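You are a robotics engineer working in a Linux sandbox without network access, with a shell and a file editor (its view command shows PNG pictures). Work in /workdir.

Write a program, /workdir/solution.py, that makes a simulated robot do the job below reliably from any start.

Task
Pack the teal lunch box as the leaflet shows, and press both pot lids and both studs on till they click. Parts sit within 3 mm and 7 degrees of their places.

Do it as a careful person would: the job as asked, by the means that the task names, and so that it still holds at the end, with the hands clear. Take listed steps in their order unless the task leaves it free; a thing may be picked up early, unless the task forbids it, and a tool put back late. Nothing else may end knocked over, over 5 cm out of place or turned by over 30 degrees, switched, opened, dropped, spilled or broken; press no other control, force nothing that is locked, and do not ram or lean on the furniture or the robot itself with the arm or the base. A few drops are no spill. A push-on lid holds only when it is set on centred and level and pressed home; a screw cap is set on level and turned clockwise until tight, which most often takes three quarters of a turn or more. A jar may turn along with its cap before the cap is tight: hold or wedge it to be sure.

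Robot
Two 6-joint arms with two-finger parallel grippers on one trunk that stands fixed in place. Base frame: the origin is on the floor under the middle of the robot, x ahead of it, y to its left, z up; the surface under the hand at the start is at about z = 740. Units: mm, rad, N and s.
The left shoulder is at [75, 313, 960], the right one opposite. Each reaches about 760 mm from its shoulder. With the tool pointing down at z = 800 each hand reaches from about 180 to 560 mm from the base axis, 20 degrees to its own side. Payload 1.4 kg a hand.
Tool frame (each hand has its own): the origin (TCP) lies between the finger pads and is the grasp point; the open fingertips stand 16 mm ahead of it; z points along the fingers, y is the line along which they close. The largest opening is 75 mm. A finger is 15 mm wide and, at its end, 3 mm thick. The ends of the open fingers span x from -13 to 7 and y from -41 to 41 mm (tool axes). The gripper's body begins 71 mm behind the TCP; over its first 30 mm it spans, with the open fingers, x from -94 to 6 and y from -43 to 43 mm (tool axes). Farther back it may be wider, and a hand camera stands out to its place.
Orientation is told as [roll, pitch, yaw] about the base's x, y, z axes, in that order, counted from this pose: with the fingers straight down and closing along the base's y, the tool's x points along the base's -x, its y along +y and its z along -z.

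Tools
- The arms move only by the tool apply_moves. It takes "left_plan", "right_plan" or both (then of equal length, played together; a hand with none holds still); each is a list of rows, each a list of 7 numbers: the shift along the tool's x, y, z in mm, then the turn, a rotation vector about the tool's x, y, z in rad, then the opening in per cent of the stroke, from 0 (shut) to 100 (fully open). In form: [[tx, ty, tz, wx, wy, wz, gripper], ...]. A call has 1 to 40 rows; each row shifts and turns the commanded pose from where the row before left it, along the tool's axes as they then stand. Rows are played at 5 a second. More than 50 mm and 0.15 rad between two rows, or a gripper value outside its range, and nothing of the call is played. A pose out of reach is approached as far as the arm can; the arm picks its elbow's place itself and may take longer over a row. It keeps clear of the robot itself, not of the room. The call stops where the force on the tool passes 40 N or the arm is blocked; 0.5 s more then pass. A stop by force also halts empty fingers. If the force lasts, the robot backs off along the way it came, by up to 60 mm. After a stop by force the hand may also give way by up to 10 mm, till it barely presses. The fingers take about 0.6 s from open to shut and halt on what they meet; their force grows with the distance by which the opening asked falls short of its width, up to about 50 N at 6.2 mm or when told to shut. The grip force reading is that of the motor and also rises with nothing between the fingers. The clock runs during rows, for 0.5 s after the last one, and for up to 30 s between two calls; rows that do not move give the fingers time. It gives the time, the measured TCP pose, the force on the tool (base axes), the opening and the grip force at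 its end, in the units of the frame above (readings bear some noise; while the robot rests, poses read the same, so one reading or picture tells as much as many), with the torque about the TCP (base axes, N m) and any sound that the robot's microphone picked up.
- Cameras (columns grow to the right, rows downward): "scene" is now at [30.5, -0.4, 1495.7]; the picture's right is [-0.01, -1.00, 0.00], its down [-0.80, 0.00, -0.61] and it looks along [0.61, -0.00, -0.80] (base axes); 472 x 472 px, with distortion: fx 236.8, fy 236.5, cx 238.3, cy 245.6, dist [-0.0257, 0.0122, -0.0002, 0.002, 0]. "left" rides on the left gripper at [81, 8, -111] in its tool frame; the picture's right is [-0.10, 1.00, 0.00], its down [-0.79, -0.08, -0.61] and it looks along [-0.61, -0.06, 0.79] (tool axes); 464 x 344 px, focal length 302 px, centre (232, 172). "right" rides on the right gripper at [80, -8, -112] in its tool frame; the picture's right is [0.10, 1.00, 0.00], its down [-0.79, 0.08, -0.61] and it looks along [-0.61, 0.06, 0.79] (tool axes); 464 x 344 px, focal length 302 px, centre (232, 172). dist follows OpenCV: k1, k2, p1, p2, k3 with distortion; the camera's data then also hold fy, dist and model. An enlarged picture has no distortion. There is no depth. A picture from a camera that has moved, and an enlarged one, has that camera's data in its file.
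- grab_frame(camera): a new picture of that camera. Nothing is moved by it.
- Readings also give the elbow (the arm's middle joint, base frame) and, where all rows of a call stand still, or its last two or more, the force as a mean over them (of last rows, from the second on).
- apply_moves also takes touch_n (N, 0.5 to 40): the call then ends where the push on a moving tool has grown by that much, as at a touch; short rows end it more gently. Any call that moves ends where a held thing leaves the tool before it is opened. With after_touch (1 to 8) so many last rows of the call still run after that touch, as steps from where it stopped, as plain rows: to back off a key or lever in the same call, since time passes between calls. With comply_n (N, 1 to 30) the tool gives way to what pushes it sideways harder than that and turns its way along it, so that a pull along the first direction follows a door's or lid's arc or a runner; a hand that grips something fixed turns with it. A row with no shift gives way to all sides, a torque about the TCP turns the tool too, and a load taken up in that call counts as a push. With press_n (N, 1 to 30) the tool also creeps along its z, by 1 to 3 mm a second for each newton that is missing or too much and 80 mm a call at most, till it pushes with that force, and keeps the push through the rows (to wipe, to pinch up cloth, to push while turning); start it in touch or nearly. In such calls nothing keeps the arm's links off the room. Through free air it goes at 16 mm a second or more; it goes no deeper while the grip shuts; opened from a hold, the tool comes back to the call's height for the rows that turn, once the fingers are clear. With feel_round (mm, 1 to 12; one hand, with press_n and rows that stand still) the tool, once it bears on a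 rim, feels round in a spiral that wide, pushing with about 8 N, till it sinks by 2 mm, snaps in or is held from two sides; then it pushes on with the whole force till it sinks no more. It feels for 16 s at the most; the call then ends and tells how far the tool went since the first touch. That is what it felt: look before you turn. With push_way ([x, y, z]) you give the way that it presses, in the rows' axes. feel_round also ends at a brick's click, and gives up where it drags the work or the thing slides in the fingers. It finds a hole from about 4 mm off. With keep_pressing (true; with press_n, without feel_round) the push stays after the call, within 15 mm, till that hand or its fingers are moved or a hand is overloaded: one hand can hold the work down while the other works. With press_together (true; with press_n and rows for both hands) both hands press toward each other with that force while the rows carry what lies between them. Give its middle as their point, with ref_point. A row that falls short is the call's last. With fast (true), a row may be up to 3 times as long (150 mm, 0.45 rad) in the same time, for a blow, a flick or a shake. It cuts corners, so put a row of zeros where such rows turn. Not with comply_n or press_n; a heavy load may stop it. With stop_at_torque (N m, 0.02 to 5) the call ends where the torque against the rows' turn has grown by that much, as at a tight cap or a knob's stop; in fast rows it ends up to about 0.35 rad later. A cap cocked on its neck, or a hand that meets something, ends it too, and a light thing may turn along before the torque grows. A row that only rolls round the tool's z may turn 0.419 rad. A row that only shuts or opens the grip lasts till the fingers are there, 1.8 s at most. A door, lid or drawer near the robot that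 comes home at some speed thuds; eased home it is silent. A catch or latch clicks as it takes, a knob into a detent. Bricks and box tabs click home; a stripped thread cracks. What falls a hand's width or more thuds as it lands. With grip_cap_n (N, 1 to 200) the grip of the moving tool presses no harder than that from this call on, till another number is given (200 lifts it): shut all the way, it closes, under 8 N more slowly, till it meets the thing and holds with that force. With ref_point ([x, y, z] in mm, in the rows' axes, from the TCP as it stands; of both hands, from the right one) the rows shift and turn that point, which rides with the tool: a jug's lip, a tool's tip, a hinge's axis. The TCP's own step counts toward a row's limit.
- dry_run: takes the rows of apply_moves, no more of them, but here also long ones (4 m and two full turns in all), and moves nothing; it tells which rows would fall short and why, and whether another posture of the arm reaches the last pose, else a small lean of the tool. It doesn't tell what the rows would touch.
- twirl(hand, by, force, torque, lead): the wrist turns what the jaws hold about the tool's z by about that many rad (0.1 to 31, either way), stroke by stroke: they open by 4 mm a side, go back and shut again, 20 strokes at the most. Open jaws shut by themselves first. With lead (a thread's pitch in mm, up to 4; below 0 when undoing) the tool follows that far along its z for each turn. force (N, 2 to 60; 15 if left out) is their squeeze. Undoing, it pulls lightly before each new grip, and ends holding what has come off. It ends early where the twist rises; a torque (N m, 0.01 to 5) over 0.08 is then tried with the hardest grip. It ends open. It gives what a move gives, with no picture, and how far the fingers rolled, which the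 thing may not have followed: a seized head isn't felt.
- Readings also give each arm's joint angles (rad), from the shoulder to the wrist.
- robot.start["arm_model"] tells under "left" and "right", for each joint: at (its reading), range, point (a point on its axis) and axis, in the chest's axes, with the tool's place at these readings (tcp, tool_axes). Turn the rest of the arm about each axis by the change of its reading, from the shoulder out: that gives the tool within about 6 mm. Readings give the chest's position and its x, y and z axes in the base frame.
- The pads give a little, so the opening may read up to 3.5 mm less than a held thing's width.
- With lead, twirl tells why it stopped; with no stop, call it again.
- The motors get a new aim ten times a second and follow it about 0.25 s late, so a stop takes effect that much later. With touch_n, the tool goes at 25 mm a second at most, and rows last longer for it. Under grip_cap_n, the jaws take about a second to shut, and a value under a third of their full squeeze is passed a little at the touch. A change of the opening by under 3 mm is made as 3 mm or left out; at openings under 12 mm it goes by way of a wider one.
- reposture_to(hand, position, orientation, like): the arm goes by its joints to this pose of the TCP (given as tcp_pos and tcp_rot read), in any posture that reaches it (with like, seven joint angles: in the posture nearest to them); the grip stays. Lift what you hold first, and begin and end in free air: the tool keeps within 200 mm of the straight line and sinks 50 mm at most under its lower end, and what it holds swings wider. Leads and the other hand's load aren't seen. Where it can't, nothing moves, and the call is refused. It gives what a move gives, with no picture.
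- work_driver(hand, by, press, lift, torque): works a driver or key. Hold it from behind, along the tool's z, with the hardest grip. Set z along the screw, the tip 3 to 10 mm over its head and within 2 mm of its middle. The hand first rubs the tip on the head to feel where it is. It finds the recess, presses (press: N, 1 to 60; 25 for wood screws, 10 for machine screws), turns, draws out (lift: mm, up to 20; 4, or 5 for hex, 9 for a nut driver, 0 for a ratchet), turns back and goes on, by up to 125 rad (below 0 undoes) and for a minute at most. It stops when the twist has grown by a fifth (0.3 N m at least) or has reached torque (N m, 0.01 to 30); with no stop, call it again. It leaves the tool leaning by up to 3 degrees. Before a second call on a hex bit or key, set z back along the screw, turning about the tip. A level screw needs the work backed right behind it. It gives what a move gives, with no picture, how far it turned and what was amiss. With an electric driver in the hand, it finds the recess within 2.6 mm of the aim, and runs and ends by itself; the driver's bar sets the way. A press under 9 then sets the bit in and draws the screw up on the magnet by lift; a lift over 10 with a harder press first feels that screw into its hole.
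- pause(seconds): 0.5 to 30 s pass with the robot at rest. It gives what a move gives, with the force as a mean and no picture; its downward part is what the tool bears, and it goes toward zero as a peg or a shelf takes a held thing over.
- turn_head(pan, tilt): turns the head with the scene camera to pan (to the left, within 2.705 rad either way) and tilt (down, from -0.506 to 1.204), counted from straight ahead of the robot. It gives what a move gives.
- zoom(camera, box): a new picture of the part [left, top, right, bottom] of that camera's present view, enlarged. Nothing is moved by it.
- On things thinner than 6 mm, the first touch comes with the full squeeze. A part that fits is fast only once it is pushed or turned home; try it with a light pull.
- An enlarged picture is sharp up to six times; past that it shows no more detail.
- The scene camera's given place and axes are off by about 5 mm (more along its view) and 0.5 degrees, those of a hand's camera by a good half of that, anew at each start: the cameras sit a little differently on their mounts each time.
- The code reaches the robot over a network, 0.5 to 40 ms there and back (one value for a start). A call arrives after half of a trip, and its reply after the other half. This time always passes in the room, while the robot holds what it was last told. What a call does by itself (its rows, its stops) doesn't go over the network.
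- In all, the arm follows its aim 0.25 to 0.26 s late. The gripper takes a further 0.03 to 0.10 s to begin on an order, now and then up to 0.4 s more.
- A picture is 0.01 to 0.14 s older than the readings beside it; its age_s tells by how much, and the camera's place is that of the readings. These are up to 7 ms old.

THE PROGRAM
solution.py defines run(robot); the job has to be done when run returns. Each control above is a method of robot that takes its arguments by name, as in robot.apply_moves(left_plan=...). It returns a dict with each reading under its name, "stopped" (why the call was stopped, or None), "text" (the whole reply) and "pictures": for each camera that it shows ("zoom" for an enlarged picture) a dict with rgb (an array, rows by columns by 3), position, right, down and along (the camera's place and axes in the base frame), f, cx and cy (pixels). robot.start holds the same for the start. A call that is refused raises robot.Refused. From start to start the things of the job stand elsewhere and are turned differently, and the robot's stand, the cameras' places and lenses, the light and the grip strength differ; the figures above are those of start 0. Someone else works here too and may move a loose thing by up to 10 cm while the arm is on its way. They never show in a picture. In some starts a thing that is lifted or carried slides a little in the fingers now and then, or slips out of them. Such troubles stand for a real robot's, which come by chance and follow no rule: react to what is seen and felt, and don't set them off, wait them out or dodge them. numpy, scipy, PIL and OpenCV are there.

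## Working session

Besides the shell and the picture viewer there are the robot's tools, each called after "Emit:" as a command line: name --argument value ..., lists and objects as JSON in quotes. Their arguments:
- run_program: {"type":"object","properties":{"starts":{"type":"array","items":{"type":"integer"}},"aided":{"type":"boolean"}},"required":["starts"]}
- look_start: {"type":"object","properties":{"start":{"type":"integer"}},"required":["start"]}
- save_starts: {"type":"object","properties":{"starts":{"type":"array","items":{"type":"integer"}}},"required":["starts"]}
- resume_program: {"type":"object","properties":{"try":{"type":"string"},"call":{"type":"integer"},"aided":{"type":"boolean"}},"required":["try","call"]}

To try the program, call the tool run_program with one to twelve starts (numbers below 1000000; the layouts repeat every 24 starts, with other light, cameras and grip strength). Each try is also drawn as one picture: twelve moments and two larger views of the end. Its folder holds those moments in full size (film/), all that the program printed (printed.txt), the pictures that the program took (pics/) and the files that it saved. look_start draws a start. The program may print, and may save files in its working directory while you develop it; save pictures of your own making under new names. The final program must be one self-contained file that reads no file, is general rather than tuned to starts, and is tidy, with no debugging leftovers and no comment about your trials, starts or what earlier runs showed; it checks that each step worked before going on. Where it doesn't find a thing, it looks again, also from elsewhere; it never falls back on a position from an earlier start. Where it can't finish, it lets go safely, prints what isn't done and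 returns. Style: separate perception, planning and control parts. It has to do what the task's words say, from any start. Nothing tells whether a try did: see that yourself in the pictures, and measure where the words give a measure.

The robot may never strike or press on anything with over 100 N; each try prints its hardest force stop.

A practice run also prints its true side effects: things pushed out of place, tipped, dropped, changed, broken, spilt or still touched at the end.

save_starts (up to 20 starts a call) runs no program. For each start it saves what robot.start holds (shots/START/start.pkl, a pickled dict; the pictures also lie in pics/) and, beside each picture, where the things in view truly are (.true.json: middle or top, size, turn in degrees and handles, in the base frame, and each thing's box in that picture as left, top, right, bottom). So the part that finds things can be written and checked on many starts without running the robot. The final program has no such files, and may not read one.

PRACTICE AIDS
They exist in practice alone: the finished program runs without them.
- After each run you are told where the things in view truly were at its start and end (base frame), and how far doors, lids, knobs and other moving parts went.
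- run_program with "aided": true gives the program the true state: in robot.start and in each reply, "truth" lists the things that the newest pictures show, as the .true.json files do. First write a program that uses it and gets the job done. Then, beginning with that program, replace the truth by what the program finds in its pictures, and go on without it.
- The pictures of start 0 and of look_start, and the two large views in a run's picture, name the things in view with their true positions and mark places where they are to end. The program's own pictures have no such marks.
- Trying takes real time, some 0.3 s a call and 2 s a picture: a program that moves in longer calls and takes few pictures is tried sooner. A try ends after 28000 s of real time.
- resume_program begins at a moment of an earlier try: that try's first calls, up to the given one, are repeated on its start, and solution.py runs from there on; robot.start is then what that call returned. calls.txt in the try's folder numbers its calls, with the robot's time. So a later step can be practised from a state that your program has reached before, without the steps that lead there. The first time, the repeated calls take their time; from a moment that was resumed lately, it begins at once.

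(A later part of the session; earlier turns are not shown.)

```bash
cd /workdir && cat src/d_vision.py
```

```text
# ----------------------------------------------------------------------------------------------
# Perception: fitting a thing's outline to a picture
# ----------------------------------------------------------------------------------------------

TABLE_TINT = np.array([180.0, 140.0, 100.0])  # pictures are balanced so that the table has this colour
COLOURS = {  # hue (degrees), saturation and value, each as lowest, highest and the width of the fade beyond
    "teal": ((162, 197, 12), (0.25, 1, 0.12), (0.06, 9, 0.04)),
    "blue": ((201, 224, 6), (0.3, 1, 0.12), (0.25, 9, 0.1)),
    "lime": ((61, 105, 7), (0.45, 1, 0.2), (0.25, 9, 0.1)),
    "green": ((58, 125, 8), (0.42, 1, 0.2), (0.05, 0.75, 0.15)),
    "pale": ((52, 100, 6), (0.13, 0.42, 0.06), (0.35, 9, 0.1)),
    "red": ((-16, 16, 6), (0.4, 1, 0.2), (0.22, 9, 0.1)),
    "jam": ((-22, 8, 6), (0.4, 1, 0.2), (0.2, 9, 0.1)),
    "yellow": ((37, 54, 3), (0.52, 1, 0.16), (0.4, 9, 0.12)),
    "brown": ((22, 34, 3), (0.72, 1, 0.14), (0.25, 0.9, 0.1)),
    "bread": ((34, 52, 3.5), (0.22, 0.68, 0.08), (0.4, 9, 0.1)),
    "crumb": ((34, 48, 2.5), (0.2, 0.42, 0.06), (0.7, 9, 0.1)),
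    "ham": ((-15, 20, 4), (0.3, 0.8, 0.1), (0.3, 1.1, 0.1)),
    "wood": ((26, 42, 4), (0.45, 0.9, 0.1), (0.35, 1.1, 0.1)),
    "white": ((-30, 330, 1), (0, 0.22, 0.07), (0.62, 9, 0.15)),
}


def window(x, low, high, fade):
    return np.clip((x - low) / fade + 1, 0, 1) * np.clip((high - x) / fade + 1, 0, 1)


def likeness(rgb, colours):
    """How well (0 to 1) balanced colours fit any of the named ones."""
    hue, saturation, value = cv2.split(cv2.cvtColor(np.float32(rgb) / 255, cv2.COLOR_RGB2HSV))
    channels = (hue + 30) % 360 - 30, saturation, value
    return np.max([np.prod([window(x, *limits) for x, limits in zip(channels, COLOURS[colour])], axis=0)
                   for colour in colours.split()], axis=0)


@cache
def akin(colours, others):
    """Whether two sets of named colours can look the same."""
    return any(all(a[0] < b[1] and b[0] < a[1] for a, b in zip(COLOURS[one], COLOURS[other]))
               for one in colours.split() for other in others.split() if one in COLOURS and other in COLOURS)


def unveiled(profiles):
    """Rows of colours that are seen through the clear lid, as they would be without it."""
    return (profiles - 0.92 * profiles.min(axis=(1, 2), keepdims=True)) * 2.2


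@dataclass(eq=False)
class View:
    """A picture without distortion, and where its camera is believed to be."""
    rgb: np.ndarray
    focal: float
    centre: np.ndarray
    pose: np.ndarray
    in_the_way: list = field(default_factory=list)  # the solids of the robot and its load, placed from the camera

    @property
    def screens(self):
        return [(self.pose @ T, solid, colour) for T, solid, colour in self.in_the_way]

    def screen(self, solids):
        self.in_the_way += [(inverse(self.pose) @ T, solid, colour) for T, solid, colour in solids]

    @property
    def eye(self):
        return self.pose[:3, 3]

    def project(self, points):
        local = (points - self.eye) @ self.pose[:3, :3]
        return local[..., :2] / np.maximum(local[..., 2:], 1.0) * self.focal + self.centre, local[..., 2]

    def in_front(self, corners):
        """Of a convex piece, the part that lies in front of the camera."""
        depth = (corners - self.eye) @ self.pose[:3, 2] - 25.0
        front = depth > 0
        a, b = corners[front, None], corners[None, ~front]
        share = depth[front, None] / (depth[front, None] - depth[None, ~front])
        return np.vstack([corners[front], (a + (b - a) * share[..., None]).reshape(-1, 3)])

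    def rays(self, pixels):
        """The steps along the pixels' lines of sight for one unit of depth."""
        flat = (np.asarray(pixels, float) - self.centre) / self.focal
        return flat @ self.pose[:3, :2].T + self.pose[:3, 2]

    def at_level(self, pixels, level):
        rays = self.rays(pixels)
        return self.eye + rays * (level - self.eye[2]) / np.minimum(rays[..., 2:], -1e-3)

    def covers(self, pixels, border=4):
        return ((pixels > border) & (pixels < np.array(self.rgb.shape[1::-1]) - border)).all(axis=-1)

    def sample(self, pixels):
        return cv2.remap(self.rgb, np.float32(pixels - 0.5), None, cv2.INTER_LINEAR, borderMode=cv2.BORDER_REPLICATE)


def placed_solids(kind, T):
    return [(T, solid, colour) for solid, colour in kind.solids]


def robot_solids(pieces, T=np.eye(4)):
    return [(T, Solid(piece), "robot") for piece in pieces]


def in_line(view, solids, middle, radius):
    """Those of the solids that may overlap a ball in the picture."""
    if not solids:
        return []
    offsets = np.array([T[:3, :3] @ solid.centre + T[:3, 3] for T, solid, _ in solids] + [middle]) - view.eye
    sizes = np.array([solid.radius for _, solid, _ in solids] + [radius]) + 20
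    cones = np.arcsin(np.minimum(sizes / np.linalg.norm(offsets, axis=1), 1))
    apart = np.arccos(np.clip(unit(offsets[:-1]) @ unit(offsets[-1]), -1, 1))
    return list(itertools.compress(solids, apart < cones[:-1] + cones[-1]))


def first_met(view, solids, points, margin=0.0, clear=False):
    """The colour of the first opaque (or clear) solid on each line of sight, and its distance over the point's."""
    colours, shares = np.full(len(points), "", object), np.full(len(points), np.inf)
    rays = unit(points - view.eye)
    for T, solid, colour in (item for item in solids if (item[2] == "clear") == clear):
        offset = apply(T, solid.centre) - view.eye
        near = np.flatnonzero(offset @ offset - (rays @ offset) ** 2 < (solid.radius + margin + 1) ** 2)
        if len(near):
            back = inverse(T)
            share = solid.entry(apply(back, view.eye), apply(back, points[near]), margin)
            first = share < shares[near]
            colours[near[first]], shares[near[first]] = colour, share[first]
    return colours, shares


def contour(view, corners, spacing):
    """Points along the outline of a convex piece as the camera sees it, and their outward normals in the picture."""
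    corners = view.in_front(corners)
    pixels, depth = view.project(corners)
    hull = cv2.convexHull(np.float32(pixels), returnPoints=False).ravel() if len(corners) else []
    if len(hull) < 3:
        return np.zeros((0, 3)), np.zeros((0, 2))
    following = np.roll(hull, -1)
    sides = pixels[following] - pixels[hull]
    lengths = np.linalg.norm(sides, axis=1)
    ends = np.cumsum(lengths)
    run = np.arange(spacing / 2, ends[-1], spacing)
    side = np.searchsorted(ends, run)
    a, b, share = hull[side], following[side], 1 - (ends[side] - run) / lengths[side]
    share = (share * depth[a] / (share * depth[a] + (1 - share) * depth[b]))[:, None]
    return corners[a] * (1 - share) + corners[b] * share, unit(sides[side, ::-1] * (1, -1))


class Edges:
    """The edge points that a thing in a given pose should show, and what the picture has across each of them."""

    def __init__(self, view, kind, T, others, outer_only=False):
        self.view = view
        scale = view.focal / max(view.project(T[:3, 3])[1], 50.0)
        spacing = np.clip(kind.radius * scale / 12, 2.5, 7.0)
        outlines = [(*contour(view, apply(T, corners), spacing), colour, style)
                    for corners, colour, style in kind.outlines if style == "outer" or not outer_only]
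        points, normals = (np.vstack([outline[k] for outline in outlines]) for k in (0, 1))
        colours, styles = (np.repeat([outline[k] for outline in outlines], [len(o[0]) for o in outlines])
                           for k in (2, 3))
        pixels, depth = view.project(points)
        outer = styles == "outer"
        beside = view.eye + view.rays(pixels + 0.8 * normals * outer[:, None]) * (depth[:, None] - 1.5)
        keep, blends = view.covers(pixels), np.zeros(len(points), bool)  # blends: a like colour lies behind
        own, screens = placed_solids(kind, T), view.screens
        for solids, margin in ((screens, 1.5), (own, -0.2), (others, 0.3)):
            met, share = first_met(view, solids, beside[keep], margin)
            blends[keep] |= outer[keep] & np.fromiter(map(akin, met, colours[keep]), bool)
            keep[keep] = (share > 1) & ~((met == colours[keep]) & outer[keep] & (solids is own))
        if len({colour for _, colour in kind.solids}) > 1:  # a piece of which a mere sliver shows has no clear edge
            met, _ = first_met(view, own, view.eye + view.rays(pixels - 3 * normals)[keep])
            keep[keep] = met == colours[keep]
        self.pixels, self.normals, self.colours, self.styles, self.blends = (
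            a[keep] for a in (pixels, normals, colours, styles, blends))
        self.veiled = first_met(view, screens + own + others, beside[keep], clear=True)[1] < 1
        self.scale = scale
        across = self.normals @ view.pose[:3, :2].T
        lean = np.sum(self.normals * (self.pixels - view.centre), axis=1, keepdims=True) / view.focal
        gradient = (across - lean * view.pose[:3, 2]) * view.focal / depth[keep, None]
        self.jacobian = np.c_[gradient, np.cross(points[keep] - T[:3, 3], gradient)]  # pixels per nudge of T

    def __len__(self):
        return len(self.pixels)

    def measure(self, reach):
        """Offsets across each edge point (pixels), and how much each of them looks like that edge (0 to 1)."""
        steps = np.arange(-int(2 * reach) - 7, int(2 * reach) + 8) / 2
        lines = self.pixels[:, None] + steps[:, None] * self.normals[:, None]
        along = self.normals[:, None, ::-1] * (1, -1)
        profile = sum(self.view.sample(lines + k * along) for k in (-1.2, 0, 1.2)) / 3
        profile[self.veiled] = unveiled(profile[self.veiled])
        slope = 2 * gaussian_filter1d(profile, 1.4, axis=1, order=1)
        inner, outer = (sum(np.roll(profile, way * k, axis=1) for k in (3, 4, 5, 6)) / 4 for way in (1, -1))
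        strength, match = np.linalg.norm(slope, axis=2), np.zeros(profile.shape[:2])
        for colour, style in set(zip(self.colours, self.styles)):
            rows = (self.colours == colour) & (self.styles == style)
            if colour == "black":
                match[rows] = window(inner[rows].max(2) / (outer[rows].max(2) + 1), 0, 0.62, 0.15) * window(
                    np.ptp(inner[rows], axis=2), 0, 45, 15) * window(outer[rows].max(2), 70, 999, 25)
                continue
            inside = likeness(inner[rows], colour)
            outside = likeness(outer[rows], "crumb" if colour == "bread" else colour)  # shaded wood looks like bread
            if style == "outer":
                match[rows] = inside * (1 - np.where(self.blends[rows, None], 0.3, 0.8) * outside)
            else:
                match[rows] = inside * outside
            if style in ("bright", "dark"):
                strength[rows] = np.maximum(slope[rows].sum(axis=2) * (-0.55 if style == "bright" else 0.55), 0)
        before, after = np.roll(strength, 1, axis=1), np.roll(strength, -1, axis=1)
        peak = (strength >= before) & (strength > after)
        offsets = steps + 0.25 * (before - after) / np.minimum(before - 2 * strength + after, -1e-6) * peak
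        score = peak * match * window(strength, 5, 999, 3.5) * (0.6 + 0.4 * np.minimum(strength / 25, 1))
        return offsets[:, 7:-7], score[:, 7:-7]


@dataclass(eq=False)
class Fit:
    """A pose fitted to a picture. The picture's cost of a nudge x of it is x.information.x - 2 pull.x."""
    pose: np.ndarray
    quality: float = 0.0  # the share of its edge points that the picture bears out
    count: int = 0
    information: np.ndarray = None
    pull: np.ndarray = None

    @property
    def sound(self):
        """Whether it is taken for the thing; the more edge points, the smaller a share of them will do."""
        return self.quality > min(0.5, 0.33 + 17 / (self.count + 1))


def fit_outline(view, kind, expected, spread, others, start=None):
    """The likeliest pose of a thing, given the picture and a prior of that mean and covariance."""
    T, stiffness = expected if start is None else start, np.linalg.inv(spread)
    others, reach = in_line(view, others, T[:3, 3], kind.radius), None
    for _ in range(6):
        edges = Edges(view, kind, T, others, outer_only=reach is None or reach > 6)
        if len(edges) < 10:
            return Fit(T, count=len(edges))
        J, rows = edges.jacobian, np.arange(len(edges))
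        finest = max(1.5, 0.7 * edges.scale)
        reach = reach or np.clip(2.5 * np.sqrt(np.sum(J @ spread * J, axis=1).mean()), 2 * finest, 24)
        offsets, score = edges.measure(reach + 1)
        step, drift = np.zeros(6), difference(T, expected)
        for width in np.maximum(reach * np.array([0.7, 0.55, 0.4, 0.3]), 0.6 * finest):
            misses = offsets - (J @ step)[:, None]
            best = (score * np.exp(-0.5 * (misses / width) ** 2)).argmax(axis=1)
            offset, miss, found = offsets[rows, best], misses[rows, best], score[rows, best]
            weight = found / (1 + (2 * miss / width) ** 2) / (0.7 * width) ** 2
            information = J.T @ (J * weight[:, None])
            step = np.linalg.solve(information + stiffness, J.T @ (weight * offset) - stiffness @ drift)
        T, miss = nudged(T, step), offset - J @ step
        if reach <= finest:
            break
        reach = max(reach / 2, finest)
    borne_out = window(found, 0.35, 1, 0.25) * window(np.abs(miss), 0, 0.45 * finest, 0.45 * finest)
    share = np.where(edges.blends | (edges.styles != "outer"), 0.4, 1.0)
    return Fit(T, borne_out @ share / (share.sum() + 3), len(edges), information, J.T @ (weight * miss))


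def best_fit(view, kind, expected, spread, others, tries):
    """Fit from the expected pose and, while that leaves doubt, from so many other likely poses."""
    best, chance = fit_outline(view, kind, expected, spread, others), np.random.default_rng(0)
    for k in range(tries if best.count >= 10 else 0):
        if best.quality < 0.8:
            start = nudged(best.pose if k % 2 else expected, chance.multivariate_normal(np.zeros(6), 0.4 * spread))
            best = max(best, fit_outline(view, kind, expected, spread, others, start), key=lambda fit: fit.quality)
    return best


def silhouette(view, kind, T, shape, origin=(0, 0), scale=1.0, own=False):
    """A mask of the thing in a part of the picture; with own, less the wooden pieces."""
    mask = np.zeros(shape, np.uint8)
    for corners, colour, style in kind.outlines:
        pixels, _ = view.project(view.in_front(apply(T, corners)))
        if style == "outer" and len(pixels) and np.ptp(corners, axis=0).all():
            hull = cv2.convexHull(np.int32(((pixels - origin) * scale - 0.5) * 8))
            cv2.fillConvexPoly(mask, hull, int(not own or colour != "wood"), shift=3)
    return mask


def likely_poses(view, kind, evidence, ground):
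    """Resting poses whose silhouettes match the blobs of a map of the thing's colours, as (score, pose)."""
    found = []
    blobs = cv2.morphologyEx(np.uint8(evidence > 0.5), cv2.MORPH_OPEN, np.ones((3, 3), np.uint8))
    count, _, stats, middles = cv2.connectedComponentsWithStats(blobs)
    for (left, top, width, height, area), middle in zip(stats[1:], middles[1:]):
        spot = view.at_level(middle, TABLE + 20)
        density = view.focal / view.project(spot)[1]
        if area > 0.25 * np.prod(sorted(kind.size)[:2]) * density ** 2:
            found += match_blob(view, kind, evidence, ground, middle, (left, top, width, height))
    return sorted(found, key=lambda item: -item[0])


def match_blob(view, kind, evidence, ground, middle, bounds):
    """The best matches of each way of resting with one blob, as (score, pose)."""
    found, density = [], view.focal / view.project(view.at_level(middle, TABLE + 20))[1]
    scale = min(1.0, 22 / (np.sqrt(np.prod(sorted(kind.size)[1:])) * density / 2))
    half = int(1.25 * kind.radius * density * scale) + 4
    slack = np.array(bounds[2:]) * scale / 2 + 0.3 * half
    size = np.int32(2 * (slack + half)) + 1
    origin = np.array(bounds[:2]) + np.array(bounds[2:]) / 2 - size / 2 / scale
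    M = np.c_[np.eye(2) * scale, -origin * scale + (scale - 1) / 2]
    patch = cv2.warpAffine(cv2.blur(evidence, (int(1 / scale + 0.5),) * 2), M, tuple(size))
    for rest in kind.rests:
        height = kind.standing(rest, 0)[2, 3]
        spot = view.at_level(middle, ground(view.at_level(middle, TABLE + height)) + height)
        span = 360 / kind.sides if abs(rest[2, 2]) > 0.5 else 180 if kind.two_way else 360
        matches = []
        for yaw in np.arange(0, span, 10 if span > 20 else 20):
            T = pose(p=spot) @ spin(EZ, yaw) @ rest
            inside = silhouette(view, kind, T, (2 * half,) * 2, middle - half / scale, scale, own=True)
            around = cv2.dilate(inside, np.ones((7, 7), np.uint8)) - inside
            template = np.float32(inside / max(inside.sum(), 1) - 0.8 * around / max(around.sum(), 1))
            _, score, _, corner = cv2.minMaxLoc(cv2.matchTemplate(patch, template, cv2.TM_CCORR))
            pixel = origin + (np.array(corner) + half) / scale
            level = ground(view.at_level(pixel, spot[2])) + height
            matches.append((score, yaw, pose(T[:3, :3], view.at_level(pixel, level))))
        matches.sort(key=lambda match: -match[0])
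        apart = [m for m in matches if 25 < abs(m[1] - matches[0][1]) < span - 25]
        found += [(score, T) for score, _, T in matches[:1] + apart[:1] if score > 0.15]
    return found
```

```bash
cd /workdir && cat src/e_world.py src/f_eyes.py
```

```text
# ----------------------------------------------------------------------------------------------
# Perception: where the things and the cameras are
# ----------------------------------------------------------------------------------------------

def spread_of(shifts, turns):
    """A covariance of nudges from deviations in mm and degrees, each one number or three."""
    return np.diag(np.r_[np.ones(3) * shifts, np.ones(3) * np.radians(turns)] ** 2)


def lever(arm):
    """How a nudge about one point moves a pose that lies at arm from it."""
    A = np.eye(6)
    A[:3, 3:] = np.cross(arm, np.eye(3))
    return A


def slant(T):
    """By how many degrees a pose is off having one of its axes upright."""
    return np.degrees(np.arccos(min(np.abs(T[2, :3]).max(), 1.0)))


def levelled(T):
    """T turned the least so that one of its axes is upright."""
    axis = T[:3, np.abs(T[2, :3]).argmax()]
    return pose(turn_onto(axis * np.sign(axis[2]), EZ) @ T[:3, :3], T[:3, 3])


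LYING_FLAT = spread_of((5, 5, 0.05), (0.03, 0.03, 8))  # the box and the boards tell where the table's top is
LET_GO = spread_of((1.5, 1.5, 0.4), (0.6, 0.6, 2.5))
LYING_LEVEL = spread_of((5, 5, 0.3), (0.3, 0.3, 8))
LYING_ANYHOW = spread_of((5, 5, 3), 10)
SEATED = spread_of((2, 2, 0.4), (3, 3, 2))
JOGGED = spread_of((1, 1, 0.005), (0.003, 0.003, 0.7))  # what may happen to a thing between two looks


class Mount:
    """What is known of the errors in a camera's given place: their mean and their covariance."""

    def __init__(self, spread, state=np.zeros(6)):
        self.state, self.spread = self.untaught = state, spread
        self.given = np.eye(4)

    def forget(self):
        self.state, self.spread = self.untaught

    def camera(self, state):
        return nudged(self.given, state)

    def jacobian(self, state):
        here = self.camera(state)
        return np.array([difference(self.camera(state + 1e-5 * e), here) / 1e-5 for e in np.eye(len(state))]).T


class ArmMount(Mount):
    """How an arm's true pose differs from its readings.

    The state has six numbers each for the joints' zeros, their give under load, the place of the arm's base,
    and a remainder at the tool that changes from place to place.
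    """

    REMAINDER = spread_of(0.8, 0.25)

    def __init__(self, hand, eye):
        zeros, give = np.array([0.02, 0.02, 0.03, 0.06, 0.06, 0.06]), np.array([1e-4, 0.001, 0.003, 0.01, 0.015, 1e-4])
        super().__init__(block_diag(np.diag(zeros ** 2), np.diag(give ** 2), spread_of(10, 0.4), self.REMAINDER),
                         np.r_[0, 0.01, -0.03, 0, 0, 0, 0, 0, 0.008, 0.013, 0.048, np.zeros(13)])
        self.kinematics, self.eye, self.q = Kinematics(hand), eye, np.zeros(6)  # eye: the camera's pose on the tool
        self.eye_spread = spread_of(3.0, 0.3)

    def errors(self, state, q):
        return state[:6] + state[6:12] * self.kinematics.torques(q)

    def frame(self, state):
        return nudged(pose(p=self.kinematics.base), state[12:18]) @ pose(p=-self.kinematics.base)

    def tool(self, q, state=None):
        """The tool's true pose when the joints read q."""
        state = self.state if state is None else state
        return nudged(self.frame(state) @ self.kinematics.chain(q + self.errors(state, q))[0], state[18:])

    def joints(self, T):
        """What the joints read when the tool is truly at T."""
        q = self.kinematics.joints(inverse(self.frame(self.state)) @ nudged(T, -self.state[18:]))
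        return q - self.errors(self.state, q - self.errors(self.state, q))

    def reading(self, T):
        """The pose that the robot reports when the tool is truly at T."""
        return self.kinematics.chain(self.joints(T))[0]

    def ease(self, poses):
        q = self.kinematics.joints(inverse(self.frame(self.state)) @ poses)
        return np.minimum(self.kinematics.ease(q - self.errors(self.state, HOME)), self.kinematics.ease(q) + 0.4)

    def camera(self, state):
        return self.tool(self.q, state) @ self.eye

    def jacobian(self, state):
        T, points, axes = self.kinematics.chain(self.q + self.errors(state, self.q))
        eye = apply(T, self.eye[:3, 3])
        joints = np.c_[np.cross(axes, eye - points), axes].T
        return np.hstack([joints, joints * self.kinematics.torques(self.q),
                          lever(eye - self.kinematics.base), lever(eye - T[:3, 3])])

    def arrive(self, q):
        """Take a new posture; the farther it is from the last, the less of the remainder holds."""
        distance, angle = gap(self.tool(q), self.tool(self.q))
        kept = np.exp(-(distance / 150) ** 2 - (angle / 30) ** 2 - 0.005)
        fade = np.r_[np.ones(18), np.full(6, kept)]
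        self.q, self.state, self.spread = q, self.state * fade, self.spread * np.outer(fade, fade)
        self.spread[18:, 18:] += (1 - kept ** 2) * self.REMAINDER


@dataclass(eq=False)
class Thing:
    kind: Kind
    pose: np.ndarray = None  # None while its place is not known
    spread: np.ndarray = None
    packed: np.ndarray = None  # its pose in the box, once it counts as a part of that
    grip: np.ndarray = None  # its pose in the tool, while it is held
    taken: np.ndarray = None  # the same, as it was first known
    width: float = 0.0  # between the fingers
    clicked: bool = False  # heard to snap home
    spot: np.ndarray = None  # on the table, where it was lost

    def __str__(self):
        return self.kind.name

    def lose(self, near):
        self.spot, self.pose, self.grip = np.r_[near[:2, 3], TABLE + 15], None, None


@dataclass(eq=False)
class Sighting:
    thing: Thing
    fit: Fit
    camera: np.ndarray  # the camera's pose that the fit took for granted


def reconcile(mount, sightings):
    """The mount's state and spread, and the pose and spread of each sighted thing, that agree best."""
    state, stiffness = mount.state, np.linalg.inv(mount.spread)
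    priors = [s.thing.spread + JOGGED for s in sightings]
    for last in (False, False, True):
        camera, J = mount.camera(state), mount.jacobian(state)
        normal, slope, terms = stiffness.copy(), stiffness @ (state - mount.state), []
        for s, prior in zip(sightings, priors):
            seen = camera @ inverse(s.camera) @ s.fit.pose
            ray = seen[:3, 3] - camera[:3, 3]
            slack = prior + spread_of(0.15, 0.15) + np.outer(*[np.r_[0.003 * ray, 0, 0, 0]] * 2)
            gain = np.linalg.inv(np.eye(6) + s.fit.information @ slack)
            B, W = lever(ray) @ J, gain @ s.fit.information
            force = W @ difference(seen, s.thing.pose) + gain @ s.fit.pull
            normal, slope = normal + B.T @ W @ B, slope + B.T @ force
            terms.append((B, W, force, slack))
        spread = np.linalg.inv(normal)
        step = -spread @ slope
        state, places = state + step, []
        for k, (B, W, force, slack) in enumerate(terms):
            prior, force = priors[k], force + W @ B @ step
            carried = prior @ W @ B
            places.append((nudged(sightings[k].thing.pose, prior @ force),
                           prior - prior @ W @ prior + carried @ spread @ carried.T))
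            if force @ slack @ force > 30 and not last:  # too far off to be an error of measurement: it has moved
                priors[k] = prior + LYING_FLAT
    return state, spread, places


class World:
    """All things of the job, and the means to find them in a picture and to follow them."""

    COUNTS = ((BOX, 1), (FOOD_BOARD, 1), (LID_BOARD, 1), (CLEAR_LID, 1), (ICE_PACK, 1), (DIVIDER, 3),
              (RED_POT, 1), (YELLOW_POT, 1), (RED_LID, 1), (YELLOW_LID, 1), (FLAPJACK, 1), (CUCUMBER, 1),
              (SANDWICH, 2), (CHEESE, 1), (STUD, 2))

    def __init__(self):
        self.things = [Thing(kind) for kind, count in self.COUNTS for _ in range(count)]
        self.box, self.boards, self.fixtures = self.things[0], self.things[1:3], self.things[:3]

    def loose(self, kind=None):
        """The things, or those of a kind, that are neither packed nor held."""
        return [thing for thing in self.things
                if thing.packed is None and thing.grip is None and kind in (None, thing.kind)]

    def known(self, but=None):
        return [thing for thing in self.loose() if thing.pose is not None and thing is not but]

    def lost(self):
        return [thing for thing in self.loose() if thing.pose is None]

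    def forget(self):
        for thing in self.things:
            thing.pose = None

    def pack(self, thing):
        """From now on the thing is seen and avoided as a part of the box."""
        thing.packed = inverse(self.box.pose) @ thing.pose
        self.assemble()

    def unpack(self, thing):
        thing.pose, thing.spread, thing.packed = self.box.pose @ thing.packed, LET_GO, None
        self.assemble()

    def assemble(self):
        self.box.kind = BOX.joined([(thing.kind, thing.packed) for thing in self.things if thing.packed is not None])

    def solids(self, but=None):
        return [item for thing in self.known(but) for item in placed_solids(thing.kind, thing.pose)]

    def ground(self, point, margin=0.0):
        """The height of the table, the board or the box's floor at a point."""
        for thing, height in ((self.box, FLOOR), *((board, BOARD) for board in self.boards)):
            if thing.pose is not None:
                if (np.abs(apply(inverse(thing.pose), point)[:2]) < np.array(thing.kind.size[:2]) / 2 + margin).all():
                    return TABLE + height
        return TABLE

    def follow(self, view, mount, things):
        """Refine the things' places and the camera's from a picture. Gives the fit of each thing."""
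        sightings, fits, state, spread = [], {}, mount.state, mount.spread
        for thing in things:
            view.pose = mount.camera(state)
            A = lever(thing.pose[:3, 3] - view.eye) @ mount.jacobian(state)
            doubt = thing.spread + 4 * JOGGED + A @ spread @ A.T
            tries = int(np.clip(np.sqrt(np.trace(doubt[:3, :3])) - 3, 2, 40))
            others = self.solids(but=thing)
            fit = best_fit(view, thing.kind, thing.pose, doubt, others, tries)
            if fit.count > 50 and fit.quality < 0.6:
                pushed = best_fit(view, thing.kind, thing.pose, doubt + LYING_FLAT, others, 6)
                if pushed.sound and pushed.quality > fit.quality + 0.12:
                    fit, thing.spread = pushed, thing.spread + LYING_FLAT
            fits[thing] = fit
            if fit.sound:
                sightings.append(Sighting(thing, fit, view.pose))
                state, spread, places = reconcile(mount, sightings)
        if sightings:
            mount.state, mount.spread = state, spread
            for sighting, place in zip(sightings, places):
                sighting.thing.pose, sighting.thing.spread = place
        view.pose = mount.camera(state)
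        return fits

    def search(self, view, things, doubt=np.zeros((6, 6))):
        """Look all over a picture for those of the things that are lost; the clearest are settled first."""
        size = view.rgb.shape[1::-1]
        spots = view.at_level(np.mgrid[3:size[0]:6, 3:size[1]:6].T, TABLE + 15)
        hidden = (first_met(view, view.screens, spots.reshape(-1, 3))[1] < 1).reshape(spots.shape[:2])
        masks = [cv2.resize(np.float32(mask), size) > 0.5 for mask in (self.on_table(spots, 40), hidden)]
        guesses = {}
        for needed in (0.8, 0.62, 0.5):
            for thing in things:
                if thing.pose is None:
                    if thing.kind not in guesses:
                        guesses[thing.kind] = self.guesses(view, thing, *masks)
                    self.seek(view, thing, guesses[thing.kind], needed, doubt)

    def guesses(self, view, thing, region, hidden):
        """Poses worth trying for a lost thing, each with its spread."""
        for other in self.known():
            if other not in self.fixtures or thing in self.fixtures:
                hidden = hidden | (silhouette(view, other.kind, other.pose, region.shape) > 0)
        evidence = np.where(hidden, 0.4, region * likeness(cv2.GaussianBlur(view.rgb, (0, 0), 0.7), thing.kind.colours))
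        ground = (lambda _: TABLE) if thing in self.fixtures else self.ground
        found = [(T, LYING_LEVEL) for _, T in likely_poses(view, thing.kind, np.float32(evidence), ground)
                 if self.on_table(T[:3, 3])]
        return [(board.pose @ seat, SEATED) for board in self.boards if board.pose is not None
                for meant, seat in board.kind.seats if meant is thing.kind] + found[:4 + 6 * len(self.loose(thing.kind))]

    def seek(self, view, thing, guesses, needed, doubt):
        kind, others, best, tries = thing.kind, self.solids(), needed, 0 if needed > 0.7 else 4
        for guess, spread in guesses:
            if self.overlaps(kind, guess, True):
                continue
            fit = best_fit(view, kind, guess, spread + doubt, others, tries)
            score = fit.quality + 0.25 * (spread is SEATED and fit.quality > 0.45)
            steps = [self.ground(guess[:3, 3], way * kind.radius) for way in (-1, 1)]
            if thing not in self.fixtures and spread is LYING_LEVEL and 0.15 < fit.quality < 0.95:
                askew = best_fit(view, kind, kind.standing(guess, np.mean(steps)), LYING_ANYHOW + doubt, others, tries)
                handicap = 0.05 if steps[0] < steps[1] and slant(askew.pose) > 5 else 0.25
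                if askew.quality - handicap > score or self.overlaps(kind, fit.pose, False):
                    fit, spread, score = askew, LYING_ANYHOW, askew.quality - 0.03
                    fit.pose = self.grounded(kind, fit.pose, view.eye)
            if score > best and not self.overlaps(kind, fit.pose, spread is not LYING_LEVEL):
                best, thing.pose = score, fit.pose
                thing.spread = np.linalg.inv(np.linalg.inv(spread) + 0.05 * fit.information)
            if best > 0.92 and thing not in self.fixtures:
                break

    def grounded(self, kind, T, eye):
        """T moved along the line of sight till the thing's lowest corner rests on what is under it."""
        lowest, ray = min(apply(T, kind.corners), key=lambda corner: corner[2]), unit(T[:3, 3] - eye)
        return shift(*ray * np.clip((self.ground(lowest, -2.0) - lowest[2]) / ray[2], -12, 12)) @ T

    def on_table(self, points, margin=0.0):
        middle, half = (50.0, 680.0) if self.box.pose is None else (self.box.pose[1, 3], 600.0)
        return (np.abs(points[..., 0] - 440) < 310 + margin) & (np.abs(points[..., 1] - middle) < half + margin)

    def overlaps(self, kind, T, but_boards):
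        """Whether a thing in that pose would be well inside another."""
        middle = kind.corners.mean(axis=0)
        core = apply(T, middle + np.vstack([share * (kind.corners - middle) for share in (0, 0.4, 0.75)]))
        return any(solid.distance(apply(inverse(other.pose), core)).min() < -1.0 for other in self.known()
                   if not (but_boards and other in self.boards) for solid, _ in other.kind.solids)


def table_tint(rgb):
    """The colour of the table in a picture that shows much of it, or None."""
    pixels = np.float32(rgb[::4, ::4])
    hue, saturation, value = cv2.split(cv2.cvtColor(pixels / 255, cv2.COLOR_RGB2HSV))
    wooden = (hue > 15) & (hue < 46) & (saturation > 0.27) & (saturation < 0.68) & (value > 0.3)
    return np.median(pixels[wooden], axis=0) if wooden.mean() > 0.08 else None


def given_pose(picture):
    R = Rotation.from_matrix(np.array([picture["right"], picture["down"], picture["along"]]).T).as_matrix()
    return pose(R, picture["position"])


def stitch(tiles):
    """One picture from enlarged parts of a camera's view."""
    focal = tiles[0]["f"]
    low = np.min([-np.array([t["cx"], t["cy"]]) / t["f"] for t in tiles], axis=0) * focal
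    high = np.max([(t["rgb"].shape[1::-1] - np.array([t["cx"], t["cy"]])) / t["f"] for t in tiles], axis=0) * focal
    size = tuple(np.int32(high - low))
    total = np.zeros((size[1], size[0], 4), np.float32)
    for tile in tiles:
        scale, (rows, columns) = focal / tile["f"], tile["rgb"].shape[:2]
        weight = np.outer(*(np.minimum(np.arange(n), np.arange(n)[::-1]).clip(0.01, 30) for n in (rows, columns)))
        layer = np.float32(np.dstack([tile["rgb"], np.ones((rows, columns))]) * weight[..., None])
        M = np.c_[np.eye(2) * scale, (0.5 - np.array([tile["cx"], tile["cy"]])) * scale - low - 0.5]
        total += cv2.warpAffine(layer, M, size)
    return {**tiles[0], "rgb": total[..., :3] / (total[..., 3:] + 1e-9), "cx": -low[0], "cy": -low[1]}




# ----------------------------------------------------------------------------------------------
# Perception: taking pictures and learning from them
# ----------------------------------------------------------------------------------------------

PINCH = 9.0  # how far ahead of the TCP the pads bear
HELD = spread_of((1.5, 0.6, 1.5), (2, 4, 2))  # about the pads, in the tool's axes
SLID = spread_of((6, 1, 7), (4, 14, 4))


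class Eyes:
    SURVEY_FOCAL = 890.0

    def __init__(self, robot, world):
        self.robot, self.world = robot, world
        self.head = Mount(spread_of((0.01, 0.01, 8), (0.6, 0.6, 0.001)))  # its other errors merely shift the frame
        self.tints = {camera: [] for camera in ("scene", *HANDS)}
        self.last = None  # the newest view from a hand
        self.missed = set()  # things that a hand's picture should have shown, since the last survey
        self.unclear = set()  # things that were missed though they had not moved

    def view(self, camera, picture, mount):
        """A picture with its colours balanced and its camera placed."""
        rgb, tints = picture["rgb"], self.tints[camera]
        tint = table_tint(rgb[:, rgb.shape[1] // 4:-rgb.shape[1] // 4] if camera == "scene" else rgb)
        tints += [] if tint is None else [tint]
        gain = TABLE_TINT / np.median(tints, axis=0) if tints else 1.0
        view = View(np.float32(rgb * gain), picture["f"], np.array([picture["cx"], picture["cy"]]),
                    mount.camera(mount.state))
        view.screen(robot_solids([PLATFORM]))
        return view

    def panorama(self):
        """The whole table in one sharp picture of the scene camera."""
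        whole = self.robot.grab_frame(camera="scene")["pictures"]["scene"]
        view = View(whole["rgb"], whole["f"], np.array([whole["cx"], whole["cy"]]), given_pose(whole))
        pixels, _ = view.project(block((140, 780), (-620, 720), (TABLE, TABLE + 50)))
        side = len(view.rgb)
        low, high, size = pixels.min(axis=0).clip(0), pixels.max(axis=0).clip(0, side), side * view.focal / self.SURVEY_FOCAL
        starts = [np.linspace(a, b - size, int(np.ceil((b - a - 8) / (size - 8)))) for a, b in zip(low, high)]
        boxes = [[int(u), int(v), int(u) + int(size), int(v) + int(size)] for v in starts[1] for u in starts[0]]
        picture = stitch([self.robot.zoom(camera="scene", box=box)["pictures"]["zoom"] for box in boxes])
        self.head.given = given_pose(picture)
        return self.view("scene", picture, self.head)

    def survey(self):
        """Check all places from above, and search for what is lost. The arms must be out of the way."""
        world, view = self.world, self.panorama()
        if not world.known():
            world.search(view, world.fixtures, spread_of((0, 0, 8), 0.6))
            for thing in world.known():
                thing.pose, thing.spread = thing.kind.standing(levelled(thing.pose), TABLE), LYING_FLAT
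        for thing in world.known():
            thing.spread = thing.spread + 2 * JOGGED
        for thing, fit in world.follow(view, self.head, world.known()).items():
            if fit.count > 25 and fit.quality < 0.3:
                thing.lose(thing.pose)
        self.unclear |= self.missed & set(world.known())
        self.missed = set()
        world.search(view, world.lost())

    def look(self, arm, gauge=False):
        """Learn from a hand's picture. Gives the things that it bears out."""
        world, mount = self.world, arm.mount
        picture = self.robot.grab_frame(camera=arm.hand)["pictures"][arm.hand]
        mount.arrive(mount.kinematics.joints(given_pose(picture) @ inverse(arm.given_eye)))
        view = self.view(arm.hand, picture, mount)
        if gauge:
            self.gauge(view, mount)
        tool, seen = view.pose @ inverse(mount.eye), set()
        view.screen(robot_solids([PALM, *fingers(arm.gape, (0, 2, 4, 6, 8, 10))], tool))
        if arm.load is not None:
            seen |= {arm.load} if self.follow_load(view, tool, arm.load, arm.width) else set()
            view.screen(placed_solids(arm.load.kind, tool @ arm.load.grip))
        fits = world.follow(view, mount, self.in_sight(view))
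        self.missed |= {thing for thing, fit in fits.items() if fit.count > 70 and fit.quality < 0.2} - self.unclear
        self.last = view
        return seen | {thing for thing, fit in fits.items() if fit.sound}

    def in_sight(self, view):
        """The known things that are near and in a picture, the best landmarks first."""
        def nearness(thing):
            pixels, _ = view.project(view.in_front(apply(thing.pose, thing.kind.corners)))
            inside = (len(pixels) and (pixels.max(axis=0) > 20).all()
                      and (pixels.min(axis=0) < np.array(view.rgb.shape[1::-1]) - 20).all())
            return np.linalg.norm(thing.pose[:3, 3] - view.eye) - thing.kind.radius if inside else np.inf

        near = sorted((thing for thing in self.world.known() if nearness(thing) < 300), key=nearness)[:9]
        return sorted(near, key=lambda thing: thing is not self.world.box)

    def gauge(self, view, mount):
        """Refine the camera's place on the tool from the outline of the open fingers."""
        alone = View(view.rgb, view.focal, view.centre, mount.eye)
        alone.screen(robot_solids([PALM, *fingers(STROKE, (7, 8, 10))]))
        fit = best_fit(alone, FINGERTIPS, np.eye(4), mount.eye_spread, [], 6)
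        if fit.quality > 0.4:
            mount.eye = inverse(fit.pose) @ mount.eye
            mount.eye_spread = np.linalg.inv(np.linalg.inv(mount.eye_spread) + 0.1 * fit.information)
            view.pose = mount.camera(mount.state)

    def follow_load(self, view, tool, thing, opening):
        """Refine how a thing sits in the fingers. Tells whether it is seen there."""
        kind, expected, pinch = thing.kind, tool @ thing.taken, apply(tool, PINCH * EZ)
        if kind.soft:
            kind = kind.squashed(thing.taken[1, :3], np.clip((opening + 0.3) / thing.width, 0.7, 1))
        A = lever(expected[:3, 3] - pinch) @ block_diag(tool[:3, :3], tool[:3, :3])
        fit = best_fit(view, kind, expected, A @ HELD @ A.T, self.world.solids(), 3)
        if fit.quality < 0.7:
            slid = best_fit(view, kind, expected, A @ SLID @ A.T, self.world.solids(), 16)
            gripped = (np.abs(apply(inverse(slid.pose), pinch)) < np.array(kind.size) / 2 + 4).all()
            if gripped and slid.sound and slid.quality > fit.quality + 0.12:
                fit, thing.taken = slid, inverse(tool) @ slid.pose
        if fit.quality > 0.35:
            thing.grip = inverse(tool) @ fit.pose
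        return fit.quality > 0.35
```

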